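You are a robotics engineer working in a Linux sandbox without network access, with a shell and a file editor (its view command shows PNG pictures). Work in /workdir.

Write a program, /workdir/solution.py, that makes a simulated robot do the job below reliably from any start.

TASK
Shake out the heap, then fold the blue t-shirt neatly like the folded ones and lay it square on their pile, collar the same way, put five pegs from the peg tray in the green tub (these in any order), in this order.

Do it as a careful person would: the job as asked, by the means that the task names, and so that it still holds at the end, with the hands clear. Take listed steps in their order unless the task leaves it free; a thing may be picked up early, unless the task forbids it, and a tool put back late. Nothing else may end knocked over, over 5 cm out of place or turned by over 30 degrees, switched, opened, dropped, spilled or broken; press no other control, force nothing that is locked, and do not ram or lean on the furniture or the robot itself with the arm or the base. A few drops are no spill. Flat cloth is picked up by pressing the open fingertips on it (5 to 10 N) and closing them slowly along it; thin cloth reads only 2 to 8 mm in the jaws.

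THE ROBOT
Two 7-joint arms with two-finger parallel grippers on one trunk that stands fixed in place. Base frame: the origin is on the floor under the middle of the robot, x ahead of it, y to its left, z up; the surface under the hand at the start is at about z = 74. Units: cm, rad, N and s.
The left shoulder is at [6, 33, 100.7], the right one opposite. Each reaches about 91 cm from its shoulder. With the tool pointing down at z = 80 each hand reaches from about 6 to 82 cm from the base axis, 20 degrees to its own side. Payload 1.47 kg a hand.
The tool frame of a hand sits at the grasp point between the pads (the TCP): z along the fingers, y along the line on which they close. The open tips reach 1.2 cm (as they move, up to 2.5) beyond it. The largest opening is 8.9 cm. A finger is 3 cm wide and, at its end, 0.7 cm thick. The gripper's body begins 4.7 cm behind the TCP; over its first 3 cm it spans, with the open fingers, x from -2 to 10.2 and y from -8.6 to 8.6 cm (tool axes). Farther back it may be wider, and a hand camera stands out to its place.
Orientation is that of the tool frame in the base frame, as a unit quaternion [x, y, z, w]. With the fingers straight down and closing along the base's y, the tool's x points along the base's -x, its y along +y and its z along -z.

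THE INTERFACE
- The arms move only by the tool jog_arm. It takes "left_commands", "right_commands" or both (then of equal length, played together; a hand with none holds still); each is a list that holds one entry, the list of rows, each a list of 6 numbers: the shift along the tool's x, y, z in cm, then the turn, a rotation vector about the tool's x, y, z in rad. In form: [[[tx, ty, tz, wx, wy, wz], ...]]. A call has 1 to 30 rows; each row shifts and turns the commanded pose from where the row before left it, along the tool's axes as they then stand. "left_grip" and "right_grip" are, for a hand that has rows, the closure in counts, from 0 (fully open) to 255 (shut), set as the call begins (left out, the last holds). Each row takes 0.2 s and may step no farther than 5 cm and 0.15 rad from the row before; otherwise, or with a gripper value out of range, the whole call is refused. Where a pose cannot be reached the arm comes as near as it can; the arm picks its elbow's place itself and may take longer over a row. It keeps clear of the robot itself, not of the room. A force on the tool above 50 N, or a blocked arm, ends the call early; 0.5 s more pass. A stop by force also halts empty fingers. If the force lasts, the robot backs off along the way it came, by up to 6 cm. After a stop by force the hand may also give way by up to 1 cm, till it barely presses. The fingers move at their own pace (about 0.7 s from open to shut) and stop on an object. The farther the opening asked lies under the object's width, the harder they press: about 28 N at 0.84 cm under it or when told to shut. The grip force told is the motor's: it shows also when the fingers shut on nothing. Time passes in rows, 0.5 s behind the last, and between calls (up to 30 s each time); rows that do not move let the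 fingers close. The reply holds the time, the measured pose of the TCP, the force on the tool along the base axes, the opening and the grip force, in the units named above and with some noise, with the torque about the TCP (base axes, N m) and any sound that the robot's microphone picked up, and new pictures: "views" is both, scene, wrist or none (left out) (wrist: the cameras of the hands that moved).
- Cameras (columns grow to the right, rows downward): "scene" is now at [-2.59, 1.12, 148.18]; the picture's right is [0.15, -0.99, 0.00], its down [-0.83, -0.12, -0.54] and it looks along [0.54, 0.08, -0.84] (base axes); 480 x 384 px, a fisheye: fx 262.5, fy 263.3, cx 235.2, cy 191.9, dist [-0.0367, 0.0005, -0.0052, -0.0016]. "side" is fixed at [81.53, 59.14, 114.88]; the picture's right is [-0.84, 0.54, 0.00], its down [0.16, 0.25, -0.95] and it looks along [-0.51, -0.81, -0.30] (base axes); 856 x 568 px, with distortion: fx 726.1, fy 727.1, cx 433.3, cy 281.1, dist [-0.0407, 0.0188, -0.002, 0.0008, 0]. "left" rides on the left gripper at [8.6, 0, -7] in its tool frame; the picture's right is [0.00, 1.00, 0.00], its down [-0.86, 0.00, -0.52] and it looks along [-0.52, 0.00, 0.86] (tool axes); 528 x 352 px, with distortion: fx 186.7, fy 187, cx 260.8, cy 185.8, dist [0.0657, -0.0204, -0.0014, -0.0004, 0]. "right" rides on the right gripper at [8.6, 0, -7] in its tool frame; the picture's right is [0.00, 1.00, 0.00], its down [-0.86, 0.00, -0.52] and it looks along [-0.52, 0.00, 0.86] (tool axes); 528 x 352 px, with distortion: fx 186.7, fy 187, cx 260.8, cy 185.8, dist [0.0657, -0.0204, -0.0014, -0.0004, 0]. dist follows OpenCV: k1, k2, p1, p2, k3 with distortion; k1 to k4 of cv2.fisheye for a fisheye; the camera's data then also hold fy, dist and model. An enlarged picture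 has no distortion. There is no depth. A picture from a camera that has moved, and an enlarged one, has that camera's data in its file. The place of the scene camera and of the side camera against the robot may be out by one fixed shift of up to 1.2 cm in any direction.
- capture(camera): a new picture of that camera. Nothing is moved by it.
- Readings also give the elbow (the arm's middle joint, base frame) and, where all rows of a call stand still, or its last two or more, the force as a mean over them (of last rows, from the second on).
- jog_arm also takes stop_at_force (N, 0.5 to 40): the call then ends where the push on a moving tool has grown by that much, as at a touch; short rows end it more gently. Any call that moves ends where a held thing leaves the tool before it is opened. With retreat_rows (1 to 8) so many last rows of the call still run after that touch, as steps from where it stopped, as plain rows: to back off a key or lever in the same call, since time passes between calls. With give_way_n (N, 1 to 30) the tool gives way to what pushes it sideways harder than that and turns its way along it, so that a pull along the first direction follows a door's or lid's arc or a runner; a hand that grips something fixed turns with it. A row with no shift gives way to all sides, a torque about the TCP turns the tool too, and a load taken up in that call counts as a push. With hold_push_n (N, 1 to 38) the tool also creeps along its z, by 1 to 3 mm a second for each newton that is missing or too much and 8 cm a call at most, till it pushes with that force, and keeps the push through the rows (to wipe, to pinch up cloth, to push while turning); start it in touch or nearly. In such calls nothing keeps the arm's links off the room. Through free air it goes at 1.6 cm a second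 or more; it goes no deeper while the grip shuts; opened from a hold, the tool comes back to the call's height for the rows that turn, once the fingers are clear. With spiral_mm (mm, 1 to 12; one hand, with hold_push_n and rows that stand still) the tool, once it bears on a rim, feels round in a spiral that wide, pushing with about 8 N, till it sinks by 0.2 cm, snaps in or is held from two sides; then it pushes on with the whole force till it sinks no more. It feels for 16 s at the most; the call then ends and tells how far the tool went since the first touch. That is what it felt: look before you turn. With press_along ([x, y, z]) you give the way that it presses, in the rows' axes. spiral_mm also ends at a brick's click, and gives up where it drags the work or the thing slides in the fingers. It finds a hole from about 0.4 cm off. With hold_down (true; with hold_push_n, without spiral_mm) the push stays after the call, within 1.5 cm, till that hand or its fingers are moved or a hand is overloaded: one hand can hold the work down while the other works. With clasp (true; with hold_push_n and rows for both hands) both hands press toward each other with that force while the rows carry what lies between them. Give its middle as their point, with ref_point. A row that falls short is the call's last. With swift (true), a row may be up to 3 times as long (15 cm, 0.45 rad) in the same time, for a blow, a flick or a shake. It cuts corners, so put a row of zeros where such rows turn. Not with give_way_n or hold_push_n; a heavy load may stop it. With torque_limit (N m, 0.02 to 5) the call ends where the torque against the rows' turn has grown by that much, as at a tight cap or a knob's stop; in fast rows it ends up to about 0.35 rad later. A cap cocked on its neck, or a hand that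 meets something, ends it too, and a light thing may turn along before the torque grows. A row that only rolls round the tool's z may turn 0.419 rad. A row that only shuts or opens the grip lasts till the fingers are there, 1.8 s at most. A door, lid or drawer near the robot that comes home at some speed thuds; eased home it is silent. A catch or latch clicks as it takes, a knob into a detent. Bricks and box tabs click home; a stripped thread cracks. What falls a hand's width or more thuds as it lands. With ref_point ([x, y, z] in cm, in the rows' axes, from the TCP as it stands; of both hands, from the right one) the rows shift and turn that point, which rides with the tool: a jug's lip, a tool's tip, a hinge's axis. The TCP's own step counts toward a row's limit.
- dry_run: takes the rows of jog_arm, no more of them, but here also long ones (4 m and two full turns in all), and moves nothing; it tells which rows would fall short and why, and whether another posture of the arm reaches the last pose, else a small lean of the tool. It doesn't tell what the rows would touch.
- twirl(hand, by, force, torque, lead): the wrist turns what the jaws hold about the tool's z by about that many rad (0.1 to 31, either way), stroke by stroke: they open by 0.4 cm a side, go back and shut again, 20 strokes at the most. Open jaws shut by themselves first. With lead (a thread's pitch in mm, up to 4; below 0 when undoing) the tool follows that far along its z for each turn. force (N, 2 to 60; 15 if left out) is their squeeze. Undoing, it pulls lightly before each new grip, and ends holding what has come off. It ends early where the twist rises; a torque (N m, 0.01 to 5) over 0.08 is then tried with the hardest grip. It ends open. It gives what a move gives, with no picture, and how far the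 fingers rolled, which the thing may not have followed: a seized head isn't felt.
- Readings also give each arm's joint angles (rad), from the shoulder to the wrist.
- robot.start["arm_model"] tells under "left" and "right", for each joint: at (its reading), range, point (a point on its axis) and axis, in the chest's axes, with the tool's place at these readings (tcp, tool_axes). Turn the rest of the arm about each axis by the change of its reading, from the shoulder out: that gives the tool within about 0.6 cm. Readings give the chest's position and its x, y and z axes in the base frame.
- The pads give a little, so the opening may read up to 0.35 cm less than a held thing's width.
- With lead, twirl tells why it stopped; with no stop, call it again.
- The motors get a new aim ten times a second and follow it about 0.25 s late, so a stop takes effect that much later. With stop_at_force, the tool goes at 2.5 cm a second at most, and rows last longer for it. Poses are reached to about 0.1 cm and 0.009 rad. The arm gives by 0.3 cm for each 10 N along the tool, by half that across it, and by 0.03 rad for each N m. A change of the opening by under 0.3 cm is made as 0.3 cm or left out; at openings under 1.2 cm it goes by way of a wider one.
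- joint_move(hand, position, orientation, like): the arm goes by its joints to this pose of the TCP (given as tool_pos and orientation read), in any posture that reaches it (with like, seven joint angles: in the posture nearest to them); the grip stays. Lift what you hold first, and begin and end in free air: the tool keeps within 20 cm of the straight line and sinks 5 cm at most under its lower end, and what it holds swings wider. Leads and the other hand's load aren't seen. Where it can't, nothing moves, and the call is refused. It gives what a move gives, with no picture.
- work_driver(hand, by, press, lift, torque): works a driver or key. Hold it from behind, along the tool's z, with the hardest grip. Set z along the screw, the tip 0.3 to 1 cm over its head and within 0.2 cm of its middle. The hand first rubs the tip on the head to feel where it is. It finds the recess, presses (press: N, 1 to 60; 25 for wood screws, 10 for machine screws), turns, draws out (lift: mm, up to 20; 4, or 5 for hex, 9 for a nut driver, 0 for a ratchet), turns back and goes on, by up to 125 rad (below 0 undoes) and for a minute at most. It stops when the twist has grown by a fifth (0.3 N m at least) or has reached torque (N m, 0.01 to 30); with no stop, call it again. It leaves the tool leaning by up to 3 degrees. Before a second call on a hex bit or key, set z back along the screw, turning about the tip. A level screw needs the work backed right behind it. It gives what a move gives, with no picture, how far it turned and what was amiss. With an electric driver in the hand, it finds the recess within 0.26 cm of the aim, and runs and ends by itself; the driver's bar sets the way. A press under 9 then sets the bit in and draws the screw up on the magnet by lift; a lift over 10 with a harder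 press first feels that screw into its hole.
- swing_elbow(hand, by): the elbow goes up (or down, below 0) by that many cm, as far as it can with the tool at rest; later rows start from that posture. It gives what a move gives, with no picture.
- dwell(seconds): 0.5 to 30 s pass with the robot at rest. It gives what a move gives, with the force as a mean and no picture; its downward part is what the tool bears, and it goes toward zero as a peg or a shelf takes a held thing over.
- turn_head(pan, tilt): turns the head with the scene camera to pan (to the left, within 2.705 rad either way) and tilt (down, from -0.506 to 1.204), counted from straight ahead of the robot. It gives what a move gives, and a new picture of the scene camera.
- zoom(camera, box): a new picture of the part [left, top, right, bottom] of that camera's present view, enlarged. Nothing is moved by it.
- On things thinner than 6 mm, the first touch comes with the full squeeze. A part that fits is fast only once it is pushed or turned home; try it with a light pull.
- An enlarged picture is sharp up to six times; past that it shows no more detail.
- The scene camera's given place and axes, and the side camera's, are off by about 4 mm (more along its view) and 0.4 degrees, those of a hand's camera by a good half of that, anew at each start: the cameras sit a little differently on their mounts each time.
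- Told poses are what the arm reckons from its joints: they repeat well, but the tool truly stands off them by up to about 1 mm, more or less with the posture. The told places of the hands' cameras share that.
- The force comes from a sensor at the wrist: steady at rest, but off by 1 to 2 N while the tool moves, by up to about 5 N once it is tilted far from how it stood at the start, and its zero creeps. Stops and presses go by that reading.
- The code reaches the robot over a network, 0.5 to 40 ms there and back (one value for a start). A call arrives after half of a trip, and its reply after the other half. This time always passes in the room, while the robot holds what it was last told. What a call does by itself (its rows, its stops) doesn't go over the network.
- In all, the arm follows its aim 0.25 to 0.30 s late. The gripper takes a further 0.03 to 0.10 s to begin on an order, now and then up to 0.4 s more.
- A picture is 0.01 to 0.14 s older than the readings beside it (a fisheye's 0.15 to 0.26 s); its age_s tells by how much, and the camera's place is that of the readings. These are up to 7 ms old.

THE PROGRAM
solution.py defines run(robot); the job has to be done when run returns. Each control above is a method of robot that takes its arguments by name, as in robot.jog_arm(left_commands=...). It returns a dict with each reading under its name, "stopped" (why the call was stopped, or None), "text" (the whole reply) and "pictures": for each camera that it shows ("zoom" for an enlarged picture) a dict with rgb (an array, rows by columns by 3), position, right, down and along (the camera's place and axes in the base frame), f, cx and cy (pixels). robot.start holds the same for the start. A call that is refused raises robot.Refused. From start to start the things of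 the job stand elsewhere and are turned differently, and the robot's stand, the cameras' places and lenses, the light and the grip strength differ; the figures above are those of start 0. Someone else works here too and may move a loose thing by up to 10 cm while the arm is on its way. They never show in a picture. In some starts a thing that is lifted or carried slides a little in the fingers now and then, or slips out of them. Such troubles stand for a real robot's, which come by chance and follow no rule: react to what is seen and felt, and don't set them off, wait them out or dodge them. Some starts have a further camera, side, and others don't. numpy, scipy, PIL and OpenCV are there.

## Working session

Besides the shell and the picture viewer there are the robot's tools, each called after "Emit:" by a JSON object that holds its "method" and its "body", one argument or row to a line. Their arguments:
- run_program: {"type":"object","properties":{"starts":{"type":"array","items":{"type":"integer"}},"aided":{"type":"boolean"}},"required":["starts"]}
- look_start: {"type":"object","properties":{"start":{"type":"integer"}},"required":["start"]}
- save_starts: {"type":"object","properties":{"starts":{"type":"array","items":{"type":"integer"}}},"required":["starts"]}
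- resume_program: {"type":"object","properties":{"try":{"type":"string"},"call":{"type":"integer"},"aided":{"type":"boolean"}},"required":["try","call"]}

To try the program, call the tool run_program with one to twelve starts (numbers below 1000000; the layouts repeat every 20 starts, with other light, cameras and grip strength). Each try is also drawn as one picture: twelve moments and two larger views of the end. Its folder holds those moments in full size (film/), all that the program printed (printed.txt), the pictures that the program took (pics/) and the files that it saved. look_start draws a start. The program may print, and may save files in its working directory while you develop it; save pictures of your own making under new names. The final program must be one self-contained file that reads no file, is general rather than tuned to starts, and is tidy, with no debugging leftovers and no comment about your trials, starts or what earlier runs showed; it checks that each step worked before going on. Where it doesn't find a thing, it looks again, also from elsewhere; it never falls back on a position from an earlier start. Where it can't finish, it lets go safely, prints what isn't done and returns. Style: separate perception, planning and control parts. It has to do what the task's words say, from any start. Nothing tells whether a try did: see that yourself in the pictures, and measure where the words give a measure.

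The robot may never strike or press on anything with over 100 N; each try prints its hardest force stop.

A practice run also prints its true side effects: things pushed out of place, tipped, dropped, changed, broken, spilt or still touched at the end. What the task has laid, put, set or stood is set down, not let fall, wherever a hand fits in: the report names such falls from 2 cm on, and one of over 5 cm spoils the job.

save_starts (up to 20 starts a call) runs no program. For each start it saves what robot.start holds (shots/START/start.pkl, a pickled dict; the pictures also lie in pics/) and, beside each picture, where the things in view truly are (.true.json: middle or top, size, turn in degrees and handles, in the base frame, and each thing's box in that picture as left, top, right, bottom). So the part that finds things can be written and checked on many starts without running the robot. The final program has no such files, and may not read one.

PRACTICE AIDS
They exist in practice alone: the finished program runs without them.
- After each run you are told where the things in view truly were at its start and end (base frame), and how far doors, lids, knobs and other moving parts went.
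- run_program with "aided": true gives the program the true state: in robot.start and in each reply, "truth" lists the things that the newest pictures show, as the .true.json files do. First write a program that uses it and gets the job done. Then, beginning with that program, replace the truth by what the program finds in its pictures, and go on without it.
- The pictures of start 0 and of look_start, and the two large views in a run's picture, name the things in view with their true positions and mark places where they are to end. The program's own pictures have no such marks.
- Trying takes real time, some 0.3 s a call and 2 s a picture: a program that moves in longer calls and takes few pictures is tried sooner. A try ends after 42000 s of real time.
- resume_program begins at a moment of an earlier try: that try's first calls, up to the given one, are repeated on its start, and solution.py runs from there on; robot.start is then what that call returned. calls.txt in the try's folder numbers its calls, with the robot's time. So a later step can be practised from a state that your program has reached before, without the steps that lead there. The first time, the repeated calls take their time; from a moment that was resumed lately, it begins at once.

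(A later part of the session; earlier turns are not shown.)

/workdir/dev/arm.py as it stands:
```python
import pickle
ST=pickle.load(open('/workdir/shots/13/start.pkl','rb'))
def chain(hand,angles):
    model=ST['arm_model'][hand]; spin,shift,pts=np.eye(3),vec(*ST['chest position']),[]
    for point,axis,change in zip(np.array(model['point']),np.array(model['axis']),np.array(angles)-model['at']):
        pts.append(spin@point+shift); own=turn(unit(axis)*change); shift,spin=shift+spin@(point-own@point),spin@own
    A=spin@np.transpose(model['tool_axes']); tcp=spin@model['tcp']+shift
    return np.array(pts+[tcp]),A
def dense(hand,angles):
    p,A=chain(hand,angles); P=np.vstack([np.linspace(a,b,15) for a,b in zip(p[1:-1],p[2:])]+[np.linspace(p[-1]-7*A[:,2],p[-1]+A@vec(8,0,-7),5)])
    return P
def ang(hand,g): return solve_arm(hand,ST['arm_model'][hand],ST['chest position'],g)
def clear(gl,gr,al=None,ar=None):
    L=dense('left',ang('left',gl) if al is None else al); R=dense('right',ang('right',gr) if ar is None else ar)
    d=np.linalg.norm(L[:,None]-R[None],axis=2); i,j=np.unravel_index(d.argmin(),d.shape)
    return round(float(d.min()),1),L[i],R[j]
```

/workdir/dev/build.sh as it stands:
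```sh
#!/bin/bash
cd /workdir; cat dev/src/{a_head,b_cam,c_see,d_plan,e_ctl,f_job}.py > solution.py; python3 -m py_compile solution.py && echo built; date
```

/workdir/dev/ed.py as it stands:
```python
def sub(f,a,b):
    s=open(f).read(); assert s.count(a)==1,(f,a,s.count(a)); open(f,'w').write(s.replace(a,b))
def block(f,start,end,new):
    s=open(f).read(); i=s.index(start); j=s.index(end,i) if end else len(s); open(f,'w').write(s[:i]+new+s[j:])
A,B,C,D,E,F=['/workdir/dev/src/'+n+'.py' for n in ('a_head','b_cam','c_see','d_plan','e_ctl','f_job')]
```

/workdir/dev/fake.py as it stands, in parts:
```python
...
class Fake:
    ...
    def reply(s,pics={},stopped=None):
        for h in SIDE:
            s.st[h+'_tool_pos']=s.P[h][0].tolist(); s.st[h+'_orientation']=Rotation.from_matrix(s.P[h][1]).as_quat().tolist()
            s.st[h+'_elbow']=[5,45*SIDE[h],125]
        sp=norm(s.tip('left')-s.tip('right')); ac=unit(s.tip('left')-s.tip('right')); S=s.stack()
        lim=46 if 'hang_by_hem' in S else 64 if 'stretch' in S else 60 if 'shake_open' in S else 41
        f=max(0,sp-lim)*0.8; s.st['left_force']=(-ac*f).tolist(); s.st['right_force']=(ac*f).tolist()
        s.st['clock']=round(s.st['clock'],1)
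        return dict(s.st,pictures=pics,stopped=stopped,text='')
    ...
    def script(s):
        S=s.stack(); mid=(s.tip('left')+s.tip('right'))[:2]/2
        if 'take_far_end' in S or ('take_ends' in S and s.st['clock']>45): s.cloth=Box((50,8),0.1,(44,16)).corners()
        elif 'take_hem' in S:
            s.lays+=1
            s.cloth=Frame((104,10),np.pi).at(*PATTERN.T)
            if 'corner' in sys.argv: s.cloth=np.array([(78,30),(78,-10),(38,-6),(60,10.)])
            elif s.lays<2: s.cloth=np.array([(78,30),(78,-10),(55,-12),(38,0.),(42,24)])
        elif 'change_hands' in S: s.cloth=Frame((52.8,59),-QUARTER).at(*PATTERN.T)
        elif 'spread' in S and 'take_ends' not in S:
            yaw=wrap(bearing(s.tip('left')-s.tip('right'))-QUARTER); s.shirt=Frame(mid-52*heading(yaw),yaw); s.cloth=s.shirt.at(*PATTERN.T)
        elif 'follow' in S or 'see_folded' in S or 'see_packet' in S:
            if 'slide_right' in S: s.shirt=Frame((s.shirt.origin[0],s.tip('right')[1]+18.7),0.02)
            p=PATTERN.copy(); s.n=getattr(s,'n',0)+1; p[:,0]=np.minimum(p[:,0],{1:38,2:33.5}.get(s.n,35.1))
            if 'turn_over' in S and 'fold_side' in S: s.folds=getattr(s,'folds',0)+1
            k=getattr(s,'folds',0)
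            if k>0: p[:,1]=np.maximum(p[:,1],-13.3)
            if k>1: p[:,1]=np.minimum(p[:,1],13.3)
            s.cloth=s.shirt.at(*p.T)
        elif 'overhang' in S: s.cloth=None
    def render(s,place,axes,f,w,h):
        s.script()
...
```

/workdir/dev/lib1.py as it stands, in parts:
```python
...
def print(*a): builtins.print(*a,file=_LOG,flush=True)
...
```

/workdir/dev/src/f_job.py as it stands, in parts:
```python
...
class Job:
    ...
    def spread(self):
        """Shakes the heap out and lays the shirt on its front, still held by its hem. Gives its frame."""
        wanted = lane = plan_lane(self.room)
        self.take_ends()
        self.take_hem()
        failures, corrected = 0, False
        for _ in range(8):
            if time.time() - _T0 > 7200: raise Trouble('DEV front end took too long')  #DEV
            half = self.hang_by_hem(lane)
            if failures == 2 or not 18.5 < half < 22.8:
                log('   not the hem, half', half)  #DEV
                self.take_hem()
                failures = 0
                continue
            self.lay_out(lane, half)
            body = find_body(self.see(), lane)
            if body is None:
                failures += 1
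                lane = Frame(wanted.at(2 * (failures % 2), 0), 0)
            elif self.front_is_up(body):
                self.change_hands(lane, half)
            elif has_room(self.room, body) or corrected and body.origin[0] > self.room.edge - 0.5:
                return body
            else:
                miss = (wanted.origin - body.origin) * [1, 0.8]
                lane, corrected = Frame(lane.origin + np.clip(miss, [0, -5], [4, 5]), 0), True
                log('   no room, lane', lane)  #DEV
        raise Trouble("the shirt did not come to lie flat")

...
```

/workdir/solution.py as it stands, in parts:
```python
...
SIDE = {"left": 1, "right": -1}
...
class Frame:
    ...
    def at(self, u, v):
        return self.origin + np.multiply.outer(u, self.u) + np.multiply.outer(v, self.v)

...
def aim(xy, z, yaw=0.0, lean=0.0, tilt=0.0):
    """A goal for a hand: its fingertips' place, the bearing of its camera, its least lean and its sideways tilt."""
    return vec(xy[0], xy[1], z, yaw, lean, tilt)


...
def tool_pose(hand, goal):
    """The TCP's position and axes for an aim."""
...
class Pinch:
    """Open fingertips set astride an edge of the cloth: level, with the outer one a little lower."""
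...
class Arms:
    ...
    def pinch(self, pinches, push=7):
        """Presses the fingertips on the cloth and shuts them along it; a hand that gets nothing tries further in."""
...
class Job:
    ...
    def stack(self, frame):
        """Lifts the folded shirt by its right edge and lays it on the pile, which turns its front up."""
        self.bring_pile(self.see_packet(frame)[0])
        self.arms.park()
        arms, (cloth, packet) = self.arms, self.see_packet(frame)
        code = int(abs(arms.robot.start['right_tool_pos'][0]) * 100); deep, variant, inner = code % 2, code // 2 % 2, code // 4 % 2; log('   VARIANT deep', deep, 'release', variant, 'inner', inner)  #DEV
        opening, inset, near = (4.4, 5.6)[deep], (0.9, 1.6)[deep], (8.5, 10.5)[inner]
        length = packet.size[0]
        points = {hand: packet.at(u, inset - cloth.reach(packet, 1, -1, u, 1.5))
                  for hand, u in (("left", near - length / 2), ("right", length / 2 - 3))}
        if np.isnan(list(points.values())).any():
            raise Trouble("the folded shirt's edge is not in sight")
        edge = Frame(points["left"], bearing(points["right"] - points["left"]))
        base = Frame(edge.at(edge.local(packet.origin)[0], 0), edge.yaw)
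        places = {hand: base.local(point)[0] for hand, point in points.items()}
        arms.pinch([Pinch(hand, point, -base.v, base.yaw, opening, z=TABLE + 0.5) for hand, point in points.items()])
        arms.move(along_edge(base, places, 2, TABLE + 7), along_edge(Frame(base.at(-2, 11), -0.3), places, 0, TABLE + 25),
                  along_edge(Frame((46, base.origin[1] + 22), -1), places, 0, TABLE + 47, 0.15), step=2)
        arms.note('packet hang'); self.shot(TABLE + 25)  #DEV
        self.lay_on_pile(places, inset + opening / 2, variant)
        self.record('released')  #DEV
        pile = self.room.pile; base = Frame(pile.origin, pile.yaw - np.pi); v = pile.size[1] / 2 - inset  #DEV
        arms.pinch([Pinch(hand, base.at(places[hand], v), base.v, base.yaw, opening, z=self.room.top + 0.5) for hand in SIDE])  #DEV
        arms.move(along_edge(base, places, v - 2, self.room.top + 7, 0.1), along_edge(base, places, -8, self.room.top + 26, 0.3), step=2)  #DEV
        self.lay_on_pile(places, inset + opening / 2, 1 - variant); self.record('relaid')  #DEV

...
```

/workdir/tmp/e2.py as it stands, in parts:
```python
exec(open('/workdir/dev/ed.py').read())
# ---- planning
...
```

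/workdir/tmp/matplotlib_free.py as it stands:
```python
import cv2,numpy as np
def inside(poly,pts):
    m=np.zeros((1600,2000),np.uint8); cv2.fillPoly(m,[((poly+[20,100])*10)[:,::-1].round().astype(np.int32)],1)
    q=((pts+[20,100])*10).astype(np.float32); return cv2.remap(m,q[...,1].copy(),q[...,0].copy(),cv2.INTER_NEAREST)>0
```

```bash
cd /workdir; for k in 8 9 10 11 12 13 14 15 16 17 18 19; do grep -B1 "hem hang" runs/030_start$k/log.txt | grep span | awk '{printf "%s ", $2}'; echo; done; sed -i "s/lim=46 if 'hang_by_hem'/lim=41.5 if 'hang_by_hem'/" dev/fake.py;  timeout 500 python3 dev/fake.py 2>&1 | sed -E 's/ L \[.*//' | cut -c1-200 | grep -v span | tail -100
```

```text
45.91 
47.83 

46.21 43.62 

42.54 
44.16 45.48 
46.31 
45.65 
44.93 
46.51 
   next HEM
   pinch [['left', array([37.1, 32.2]), -135.08, 0.0, 0.07], ['right', array([ 37.1, -12. ]), 134.92, 0.0, -0.07]]
[205 351.5s 17] shut
[211 363.3s 17] hem hang
[212 369.8s 17] hem lay
   collar [30.1 15.5]
   body <[30.1 15.5] -0.0 > width 46.56 shoulders [28.24, 28.84]
   FACING 0.0055 truth front None
   beyond [ nan  nan  nan -0.4 -0.3 -0.3 -0.3 -0.3 -0.3 -0.3 -0.3 -0.4 -0.4 -0.4 -0.4 -0.4 -0.4 -0.4 -0.4]
   overshoot {'left': -0.36, 'right': -0.35} further {'left': -8, 'right': -8} tension 2.19
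[223 384.4s 19] crossed
   located [29.8 15.4] [34.92, -0.0]
   folded <[29.8 15.4] -0.0 > length 34.92 [34.92, 34.92, 34.92, 34.92, nan] left [17.5, 24.82, 28.01, 28.05, 27.13, 23.32, 23.28] right [13.13, 13.13, 13.13, 13.13, 13.13, 13.13, 13.13]
TROUBLE a sleeve can't be reached
[224 384.4s 19] trouble
   pinch [['left', array([28.8, 12.4]), -126.64, 0.0, 0.07]]
[231 392.3s 20] shut
[234 403.0s 20] hang
[239 414.7s 20] trailed
   pinch [['right', array([30.2, -0.5]), 138.65, 0.0, -0.07]]
[244 421.9s 20] shut
[247 431.8s 20] hang
[248 437.1s 20] trailed
   pinch [['left', array([28.9, 12.6]), -124.75, 0.0, 0.07]]
[253 444.3s 21] shut
[263 461.7s 21] two-hand hang
[265 469.1s 21] laid
   next HEM
   pinch [['left', array([37.1, 32.2]), -135.08, 0.0, 0.07], ['right', array([ 37.1, -12. ]), 134.92, 0.0, -0.07]]
[273 480.4s 21] shut
[279 492.2s 21] hem hang
[280 498.7s 21] hem lay
   collar [30.1 15.5]
   body <[30.1 15.5] -0.0 > width 46.56 shoulders [28.24, 28.84]
   FACING 0.0055 truth front None
   beyond [ nan  nan  nan -0.4 -0.3 -0.3 -0.3 -0.3 -0.3 -0.3 -0.3 -0.4 -0.4 -0.4 -0.4 -0.4 -0.4 -0.4 -0.4]
   overshoot {'left': -0.36, 'right': -0.35} further {'left': -8, 'right': -8} tension 2.19
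[291 513.3s 23] crossed
   located [29.8 15.4] [34.92, -0.0]
   folded <[29.8 15.4] -0.0 > length 34.92 [34.92, 34.92, 34.92, 34.92, nan] left [17.5, 24.82, 28.01, 28.05, 27.13, 23.32, 23.28] right [13.13, 13.13, 13.13, 13.13, 13.13, 13.13, 13.13]
TROUBLE a sleeve can't be reached
[292 513.3s 23] trouble
   pinch [['left', array([28.8, 12.4]), -126.64, 0.0, 0.07]]
[299 521.2s 24] shut
[302 531.9s 24] hang
[307 543.6s 24] trailed
   pinch [['right', array([30.2, -0.5]), 138.65, 0.0, -0.07]]
[312 550.8s 24] shut
[315 560.7s 24] hang
[316 566.0s 24] trailed
   pinch [['left', array([28.9, 12.6]), -124.75, 0.0, 0.07]]
[321 573.2s 25] shut
[331 590.6s 25] two-hand hang
[333 598.0s 25] laid
   next HEM
   pinch [['left', array([37.1, 32.2]), -135.08, 0.0, 0.07], ['right', array([ 37.1, -12. ]), 134.92, 0.0, -0.07]]
[341 609.3s 26] shut
[347 621.1s 26] hem hang
[348 627.6s 26] hem lay
   collar [30.1 15.5]
   body <[30.1 15.5] -0.0 > width 46.56 shoulders [28.24, 28.84]
   FACING 0.0055 truth front None
   beyond [ nan  nan  nan -0.4 -0.3 -0.3 -0.3 -0.3 -0.3 -0.3 -0.3 -0.4 -0.4 -0.4 -0.4 -0.4 -0.4 -0.4 -0.4]
   overshoot {'left': -0.36, 'right': -0.35} further {'left': -8, 'right': -8} tension 2.19
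[359 642.2s 27] crossed
   located [29.8 15.4] [34.92, -0.0]
   folded <[29.8 15.4] -0.0 > length 34.92 [34.92, 34.92, 34.92, 34.92, nan] left [17.5, 24.82, 28.01, 28.05, 27.13, 23.32, 23.28] right [13.13, 13.13, 13.13, 13.13, 13.13, 13.13, 13.13]
TROUBLE a sleeve can't be reached
[360 642.2s 28] trouble
   pinch [['left', array([28.8, 12.4]), -126.64, 0.0, 0.07]]
[367 650.1s 28] shut
[370 660.8s 28] hang
[375 672.5s 28] trailed
   pinch [['right', array([30.2, -0.5]), 138.65, 0.0, -0.07]]
[380 679.7s 29] shut
[383 689.6s 29] hang
[384 694.9s 29] trailed
   pinch [['left', array([28.9, 12.6]), -124.75, 0.0, 0.07]]
[389 702.1s 29] shut
[399 719.5s 29] two-hand hang
[401 726.9s 29] laid
   next HEM
   pinch [['left', array([37.1, 32.2]), -135.08, 0.0, 0.07], ['right', array([ 37.1, -12. ]), 134.92, 0.0, -0.07]]
[409 738.2s 30] shut
[415 750.0s 30] hem hang
[416 756.5s 30] hem lay
   collar [30.1 15.5]
   body <[30.1 15.5] -0.0 > width 46.56 shoulders [28.24, 28.84]
   FACING 0.0055 truth front None
   beyond [ nan  nan  nan -0.4 -0.3 -0.3 -0.3 -0.3 -0.3 -0.3 -0.3 -0.4 -0.4 -0.4 -0.4 -0.4 -0.4 -0.4 -0.4]
   overshoot {'left': -0.36, 'right': -0.35} further {'left': -8, 'right': -8} tension 2.19
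[427 771.1s 31] crossed
   located [29.8 15.4] [34.92, -0.0]
   folded <[29.8 15.4] -0.0 > length 34.92 [34.92, 34.92, 34.92, 34.92, nan] left [17.5, 24.82, 28.01, 28.05, 27.13, 23.32, 23.28] right [13.13, 13.13, 13.13, 13.13, 13.13, 13.13, 13.13]
TROUBLE a sleeve can't be reached
[428 771.1s 32] trouble
Not done: a sleeve can't be reached
Not done: the shirt is not on the pile, and so the pegs are left in their tray
[430 771.8s 32] end
rows 771.8 tray <[52. 60.] 2.9 [39. 34.]>
```

```bash
cd /workdir; for k in 9 10 12 15 16 17 18 19; do grep -B4 "hem hang" runs/030_start$k/log.txt | cut -c1-140 | grep -E "span|hem hang"; echo; done; grep -n -A14 "def hang_by_hem" dev/src_v3/f_job.py
```

```text
   span 42.17 pull 1.3 slack -0.4
   span 43.57 pull 3.1 slack -0.4
   span 44.78 pull 2.9 slack -0.4
   span 45.91 pull 4.7 slack -0.4
[124 250.7s 4735] hem hang L [ 50.4  38.7 146.1] 0.28 [ 0.1 -1.  -0.8] R [ 50.2  -6.7 146. ] 0.4 [-0.1  2.  -1. ] j1j3 [-0.  -0.1] [0.4 0.3]

   span 43.74 pull 0.5 slack 0.2
   span 45.38 pull 1.6 slack 0.2
   span 46.72 pull 3.0 slack 0.2
   span 47.83 pull 5.0 slack 0.2
[97 188.9s 3402] hem hang L [ 45.8  34.7 146.1] 0.35 [ 0.8 -2.2 -0.1] R [ 45.8 -12.7 146. ] 0.38 [ 0.5  2.3 -0.7] j1j3 [-0. -0.] [0.2 0.3]

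   span 41.89 pull -0.09 slack 1.1
   span 43.53 pull 1.0 slack 1.1
   span 45.05 pull 2.3 slack 1.1
   span 46.21 pull 5.4 slack 1.1
[137 274.2s 4749] hem hang L [ 50.6  38.9 146. ] 0.49 [ 0.  -2.2 -0.3] R [ 50.4  -6.9 146. ] 0.35 [-0.2  2.6  0.1] j1j3 [-0.1 -0.1] [0.3 0.3
   span 42.7 pull 3.5 slack 2.7
   span 43.62 pull 5.3 slack 2.7
[162 334.3s 5618] hem hang L [ 50.6  37.8 146.1] 0.35 [-0.3 -3.2 -0.9] R [ 50.6  -5.7 145.9] 0.28 [0.2 3.7 0. ] j1j3 [ 0.  -0.2] [0.3 0.4]

   span 41.52 pull 1.1 slack 0.1
   span 42.99 pull 3.4 slack 0.1
   span 44.16 pull 5.3 slack 0.1
[143 269.4s 4673] hem hang L [ 50.1  39.3 146. ] 0.45 [-0.3 -2.5 -0.1] R [ 50.2  -4.3 146. ] 0.45 [-1.5  1.5 -0.1] j1j3 [-0.1 -0.1] [0.4 0.4
   span 42.62 pull -0.0 slack 0.0
   span 44.2 pull 1.6 slack 0.0
   span 45.48 pull 4.1 slack 0.0
[169 327.3s 5415] hem hang L [ 50.2  40.  146. ] 0.33 [-0.7 -1.7  0. ] R [ 50.3  -5.  146. ] 0.25 [-1.   0.8 -0.6] j1j3 [ 0.  -0.3] [0.5 0.1

   span 41.93 pull 0.6 slack 0.4
   span 43.44 pull 0.7 slack 0.4
   span 45.08 pull 2.0 slack 0.4
   span 46.31 pull 4.4 slack 0.4
[140 283.0s 5173] hem hang L [ 45.5  32.4 146.2] 0.32 [ 0.2 -1.7 -1.2] R [ 45.6 -13.4 146.2] 0.36 [ 0.4  1.6 -0.1] j1j3 [ 0. -0.] [0.2 0.3]

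   span 42.75 pull 0.6 slack 0.3
   span 44.32 pull 1.9 slack 0.3
   span 45.65 pull 4.1 slack 0.3
[105 202.9s 3412] hem hang L [ 45.4  39.1 146.2] 0.36 [-0.2 -1.8 -1. ] R [ 45.5  -6.2 146.1] 0.36 [-0.4  2.  -0.8] j1j3 [-0.1 -0. ] [0.4 0.4

   span 42.31 pull 1.4 slack 1.09
   span 43.8 pull 2.5 slack 1.09
   span 44.93 pull 4.8 slack 1.09
[97 194.4s 3528] hem hang L [ 45.8  30.8 146.1] 0.29 [-0.9 -2.6  0. ] R [ 45.7 -13.7 146.2] 0.4 [-0.3  1.9 -0.6] j1j3 [-0.1  0.1] [0.2 0.3]

   span 42.36 pull 0.5 slack -2.0
   span 43.9 pull 1.3 slack -2.0
   span 45.39 pull 3.0 slack -2.0
   span 46.51 pull 4.6 slack -2.0
[194 379.0s 6517] hem hang L [ 45.6  33.6 146.1] 0.35 [-0.5 -0.6 -1.3] R [ 45.7 -12.6 146.1] 0.35 [ 0.1  1.4 -1.2] j1j3 [-0.1  0.1] [0.3 0.3

185:    def hang_by_hem(self, lane):
186-        """Lifts the shirt by its hem, pulls that straight and shakes it. Gives half the distance between the hands."""
187-        arms, foot = self.arms, Frame((self.room.edge, lane.origin[1]), 0)
188-        now = wrap(bearing(arms.tip("left") - arms.tip("right")) - QUARTER)
189-        half, centre = min(arms.span() / 2 - 1, 20.5), (arms.tip("left") + arms.tip("right"))[:2] / 2
190-        arms.move({hand: arms.shifted(hand, z=7) for hand in SIDE},
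191-                  abreast(Frame((centre + foot.at(22, 0)) / 2, now / 2), 0, half, TABLE + 26, QUARTER),
192-                  abreast(foot, 22, half, TABLE + 45, QUARTER), abreast(foot, 20, half, HANG, QUARTER))
193-        arms.tighten(3.6, 1.6, widest=50)
194-        half = arms.span() / 2 - 0.25
195-        arms.move(abreast(foot, 20, half, HANG, QUARTER))
196-        arms.shake(vec(9, 0, 7), 2)
197-        arms.note('hem hang')  #DEV
198-        return half
199-
```

```bash
cd /workdir; grep -n "half <\|< half" dev/src_v3/f_job.py; cat > tmp/e.py <<'E'
exec(open('/workdir/dev/ed.py').read())
sub(F,'18.5 < half < 22.8','19 < half < 24.5')
f='/workdir/dev/fake.py'
sub(f,"lim=41.5 if 'hang_by_hem'","lim=43.5 if 'hang_by_hem'")
sub(f,"            if 'turn_over' in S and 'fold_side' in S: s.folds=getattr(s,'folds',0)+1\n            k=getattr(s,'folds',0)\n",
"            if 'turn_over' in S and 'fold_side' in S: s.folds=1\n            k=2 if 'see_packet' in S else getattr(s,'folds',0)\n")
sub(f,"elif 'overhang' in S: s.cloth=None","elif 'overhang' in S: s.cloth=None\n        if 'see_packet' in S: s.n=5")
E
python3 tmp/e.py; bash dev/build.sh; CHECK=1 timeout 550 python3 dev/fake.py 2>&1 | sed -E 's/ L \[.*//' | cut -c1-230 | grep -v span | head -120
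```

```text
built
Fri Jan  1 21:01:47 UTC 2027
survey edge 24.0 top 78.4 pile <[51.9 60. ] 2.9 [34.  27.2]> tray <[51.9 60. ] 1.7 [36.  34.3]> pegs <[ 38. -28.] 4.0 [15.  21.2]> tub <[ 56. -26.] 5.7 [12.  15.1]> middle <[24.  12.7] 0.0 > lane <[29.  15.5] 0.0 >
   anchors [array([ 0.1, -0.1,  0. ]), array([0., 0., 0.])] [-0.1  0.   0.1] [-0.  0.  0.]
   pinch [['left', array([36.2, 10.7]), -117.46, 0.0, 0.07]]
[27 29.8s 5] shut
[30 40.1s 6] hang
[35 51.8s 7] trailed
   pinch [['right', array([30.2, -0.5]), 138.65, 0.0, -0.07]]
[40 59.0s 8] shut
[43 68.9s 9] hang
[44 74.2s 9] trailed
   pinch [['left', array([28.9, 12.6]), -124.75, 0.0, 0.07]]
[49 81.4s 10] shut
[59 98.8s 11] two-hand hang
[61 106.2s 12] laid
   next sleeve
   pinch [['right', array([39.8,  0.9]), 111.16, 0.0, -0.07]]
[68 115.0s 13] shut
[78 132.6s 14] two-hand hang
[80 140.0s 15] laid
   next HEM
   pinch [['left', array([37.1, 32.2]), -135.08, 0.0, 0.07], ['right', array([ 37.1, -12. ]), 134.92, 0.0, -0.07]]
[88 151.3s 16] shut
[96 165.3s 17] hem hang
[97 171.8s 18] hem lay
   collar [30.1 15.5]
   body <[30.1 15.5] -0.0 > width 46.56 shoulders [28.24, 28.84]
   FACING 0.0055 truth front None
   beyond [-29.5   2.4   2.4   2.4   2.4   2.4   2.4   2.4   2.4   2.4   2.4   2.4   2.4   2.4   2.4   2.4   2.4   2.4   2.4]
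   overshoot {'left': 2.4, 'right': 2.41} further {'left': -8, 'right': -8} tension 6.9
   beyond [-29.5  -2.1  -2.   -2.1  -2.1  -2.   -2.   -2.1  -2.1  -2.1  -2.1  -2.1  -2.1  -2.1  -2.1  -2.1  -2.1  -2.1  -2.1]
   overshoot {'left': -2.1, 'right': -2.07} further {'left': -3.93, 'right': -3.91} tension 5.65
   beyond [-29.5  -0.3  -0.3  -0.3  -0.3  -0.3  -0.3  -0.3  -0.3  -0.3  -0.3  -0.4  -0.4  -0.4  -0.4  -0.4  -0.4  -0.4  -0.4]
   overshoot {'left': -0.36, 'right': -0.34} further {'left': -9.5, 'right': -9.43} tension 4.85
[113 196.7s 23] crossed
   located [29.8 15.4] [34.91, -0.0]
   folded <[29.8 15.4] 0.0 > length 34.91 [34.91, 34.91, 34.91, 34.91, 34.91] left [17.5, 24.83, 28.01, 28.07, 27.14, 23.33, 23.29] right [17.12, 24.53, 28.61, 27.93, 26.88, 23.12, 23.12]
   pinch [['left', array([ 44.1, -12.5]), -41.49, 0.65, 0.2], ['right', array([62.4, -6.9]), 0.0, 0.0, 0.07]]
[119 206.6s 24] shut
   track <[29.8 15.4] 0.0 > fit 57 of 165 collar [29.8 15.4]
   track <[29.8 15.4] -0.0 > fit 52 of 165 collar [29.8 15.4]
   track <[29.8 15.4] -0.0 > fit 47 of 165 collar [29.8 15.4]
[126 210.4s 26] sleeve out
   places {'right': array([ 7. , 32.5]), 'left': array([20.8, 15.7])}
[127 213.5s 27] slid
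   shift 9.37 expected <[29.8  6. ] -0.0 >
   track <[29.8  7. ] 0.9 > fit 53 of 165 collar [29.8  7. ]
   FAKE close (12.2, array([49.7, -5.8, 96.4]), array([ 59.8,  -9.1, 102.5]), {'left': array([ 46. , -12.5,  86.7,   0.3,   0.6,   0. ]), 'right': array([62.2, -7.7, 81.5,  0. ,  0. ,  0. ])})
   track <[29.8  7. ] 1.0 > fit 81 of 165 collar [29.8  7.1]
   beyond [-0.3 -0.2 -0.2 -0.2 -0.4 -0.3 -0.3 -0.3 -0.3 -0.4 -0.4 -0.4 -0.3]
   overshoot {'right': -0.36, 'left': -0.3} further {'left': -2, 'right': -2} tension 0.0
[136 228.2s 29] side right
   located [29.8  7.1] [34.92, -0.0]
   folded <[29.8  7.1] 1.2 > length 34.95 [34.94, 34.98, 35.0, 34.94, nan] left [17.05, 24.46, 28.63, 27.98, 27.09, 23.08, 23.15] right [13.17, 13.28, 13.13, 13.24, 13.13, 13.21, 13.21]
   pinch [['right', array([43.4, 35.3]), 52.67, 0.65, -0.2], ['left', array([61.8, 29.9]), 1.23, 0.0, -0.07]]
[142 238.1s 30] shut
   track <[29.8  7.1] 1.4 > fit 29 of 130 collar [29.8  7.1]
   track <[29.8  7. ] 0.9 > fit 24 of 130 collar [29.8  7.1]
   track <[29.8  7.1] 1.2 > fit 40 of 130 collar None
[149 242.1s 32] sleeve out
   places {'left': array([  6.9, -32.5]), 'right': array([ 20.8, -15.7])}
   FAKE close (10.7, array([ 57.9,  25.5, 101.1]), array([49.8, 26.6, 94.1]), {'left': array([61.6, 24.8, 78.7,  0. ,  0. ,  0. ]), 'right': array([45.3, 31.8, 83.7,  0.1,  0.7,  0. ])})
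[157 257.7s 34] side left
   packet <[47.2  7.4] 1.3 [34.9 26.4]> collar [29.8  7.1] gap 0.14
   pile <[51.9 60. ] 2.9 [34.1 27.2]> tray <[51.9 60. ] 1.7 [36.1 34.3]>
[165 266.1s 35] rim
   FAKE tight left [31.  37.6 74.5  0.   0.   0.2] 0.0 j 4 0.15
[167 278.3s 37] slid tray
   torque [0.0, 0.0, 0.0] True None
[173 285.7s 38] rim
[174 292.2s 40] slid tray
   torque [0.0, 0.0, 0.0] True None
[180 299.6s 40] rim
[181 303.1s 41] slid tray
   torque [0.0, 0.0, 0.0] True None
   pile <[44.5 42.5] 90.0 [34.  27.2]> tray <[44.5 42.5] 88.9 [36.1 34.3]>
   packet <[47.3  7.4] 1.4 [34.9 26.4]> collar [29.8  7. ] gap 0.15
   VARIANT deep 0 release 1 inner 0
   pinch [['left', array([38.6, -5.1]), 1.22, 0.0, 0.07], ['right', array([62. , -4.6]), 1.22, 0.0, 0.07]]
[193 320.7s 43] shut
[194 326.8s 44] packet hang
[197 331.4s 44] above
[199 335.7s 45] turning
[201 341.0s 46] put
   STACK far,left,right / left,near,right [ 0.  -0.8 -0.8] [-0.8 -1.  -0.8]
[211 352.4s 47] released
      None []
   pinch [['left', array([57.1, 51.4]), -90.0, 0.0, -0.07], ['right', array([57.1, 28. ]), 60.74, 0.43, 0.17]]
[216 362.1s 48] shut
[220 374.3s 48] above
[222 378.6s 49] turning
[224 383.9s 50] put
   STACK far,left,right / left,near,right [ 0.  -0.8 -0.8] [-0.8 -1.  -0.8]
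[234 395.5s 51] relaid
      None []
[238 400.7s 52] rim
[239 404.2s 53] slid tray
   torque [0.0, 0.0, 0.0] True None
[245 411.6s 54] rim
[246 418.1s 55] slid tray
   torque [0.0, 0.0, 0.0] True None
[252 425.5s 56] rim
   FAKE tight left [31.  37.6 74.5  0.   0.   0.2] 0.0 j 4 0.15
[254 437.7s 58] slid tray
   torque [0.0, 0.0, 0.0] True None
   FAKE peg off [-0. -0.]
[262 447.4s 59] peg
[267 452.0s 60] in tub
   FAKE peg off [-0. -0.]
[274 458.8s 61] peg
[279 463.4s 61] in tub
   FAKE peg off [-0. -0.]
[286 470.2s 62] peg
[291 474.8s 63] in tub
   FAKE peg off [ 0. -0.]
[298 481.6s 64] peg
[303 486.2s 65] in tub
   FAKE peg off [-0. -0.]
[310 493.0s 65] peg
[315 497.6s 66] in tub
[318 501.9s 66] end
```

```bash
cd /workdir; cat > tmp/e.py <<'E'
exec(open('/workdir/dev/ed.py').read())
sub(F,'''        arms.pinch([Pinch(hand, base.at(places[hand], v), base.v, base.yaw, opening, z=self.room.top + 0.5) for hand in SIDE])  #DEV
''','''        again = [Pinch(hand, base.at(places[hand], v), base.v, base.yaw, opening, z=self.room.top + 0.5) for hand in SIDE]  #DEV
        if abs(again[1].aim[3] - base.yaw) > 0.5: again[1].aim = aim(again[1].point, self.room.top + 0.5, base.yaw, 0, -0.6 * again[1].lean)  #DEV
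        arms.pinch(again)  #DEV
''')
E
python3 tmp/e.py; bash dev/build.sh; (CHECK=1 timeout 550 python3 dev/fake.py corner swap 2>&1 | sed -E 's/ L \[.*//' | cut -c1-230 | grep -v span | sed -n '12,40p;/VARIANT/,/relaid/p;/Trace/,$p' | head -80); python3 - <<'E'
import os; os.chdir('/workdir/tmp')
exec(open('/workdir/solution.py').read())
for t in (0,.26,-.26): print(t, tool_pose('right',aim((57.1,28),78.8,-1.57,0,t))[1].T)
E
```

```text
built
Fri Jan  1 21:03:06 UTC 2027
[49 81.4s 10] shut
[59 98.8s 11] two-hand hang
[61 106.2s 12] laid
   next second corner
[66 112.8s 13] raised
   pinch [['left', array([40.4, -5.3]), -58.33, 0.45, -0.01]]
[71 120.0s 14] shut
[81 138.2s 15] hem hang
[82 144.7s 16] hem lay
   collar [30.1 15.5]
   body <[30.1 15.5] -0.0 > width 46.56 shoulders [28.24, 28.84]
   FACING 0.0400 truth front None
   FAKE tight left [75.  21.  99.  -3.1  0.   0. ] 0.0 j 7 0.12
   FAKE close (10.9, array([ 32.5,  28.9, 123.3]), array([ 29.5,  21. , 116.5]), {'left': array([75. , 21. , 99. , -3.1,  0. ,  0. ]), 'right': array([29.5, 21. , 99. ,  0. ,  0. ,  0. ])})
[87 157.8s 18] sideways
   pinch [['left', array([30.6, -7.8]), -45.2, 0.0, 0.07], ['right', array([74.7, -8. ]), 183.31, 0.16, -0.02]]
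[98 175.2s 20] shut
[107 190.7s 21] hem hang
[108 197.2s 21] hem lay
   collar [30.1 15.5]
   body <[30.1 15.5] -0.0 > width 46.56 shoulders [28.24, 28.84]
   FACING 0.0000 truth front None
   beyond [-29.5   2.4   2.4   2.4   2.4   2.4   2.4   2.4   2.4   2.4   2.4   2.4   2.4   2.4   2.4   2.4   2.4   2.4   2.4]
   overshoot {'left': 2.4, 'right': 2.41} further {'left': -8, 'right': -8} tension 6.91
   beyond [-29.5  -2.1  -2.   -2.1  -2.1  -2.   -2.   -2.1  -2.1  -2.1  -2.1  -2.1  -2.1  -2.1  -2.1  -2.1  -2.1  -2.1  -2.1]
   overshoot {'left': -2.1, 'right': -2.07} further {'left': -3.93, 'right': -3.91} tension 5.66
   beyond [-29.5  -0.3  -0.3  -0.3  -0.3  -0.3  -0.3  -0.3  -0.3  -0.3  -0.3  -0.4  -0.4  -0.4  -0.4  -0.4  -0.4  -0.4  -0.4]
   overshoot {'left': -0.36, 'right': -0.34} further {'left': -9.5, 'right': -9.43} tension 4.86
[124 222.1s 26] crossed
   VARIANT deep 0 release 1 inner 0
   pinch [['left', array([38.6, -5.1]), 1.22, 0.0, 0.07], ['right', array([62. , -4.6]), 1.22, 0.0, 0.07]]
[204 346.1s 46] shut
[205 352.2s 46] packet hang
[208 356.8s 47] above
[210 361.1s 47] turning
[212 366.4s 48] put
   STACK far,left,right / left,near,right [ 0.  -0.8 -0.8] [-0.8 -1.  -0.8]
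[222 377.8s 50] released
      None []
   pinch [['left', array([57.1, 51.4]), -90.0, 0.0, -0.07], ['right', array([57.1, 28. ]), -90.0, 0.43, -0.26]]
[227 387.5s 50] shut
[230 395.4s 51] above
[232 399.7s 51] turning
[234 405.0s 52] put
   STACK far,left,right / left,near,right [ 0.  -0.8 -0.8] [-0.8 -1.  -0.8]
[244 416.6s 54] relaid
0 [[ 0.  -0.9 -0.3]
 [-1.   0.  -0.3]
 [ 0.3  0.3 -0.9]]
0.26 [[ 0.  -0.9 -0.3]
 [-0.9  0.1 -0.5]
 [ 0.5  0.3 -0.8]]
-0.26 [[ 0.1 -0.9 -0.4]
 [-1.  -0.  -0.1]
 [ 0.1  0.4 -0.9]]
```

```bash
cd /workdir; rm -rf dev/src_v4; cp -r dev/src dev/src_v4; df -h . | tail -1
```

```text
/dev/vda        252G  2.2G   79G   3% /
```

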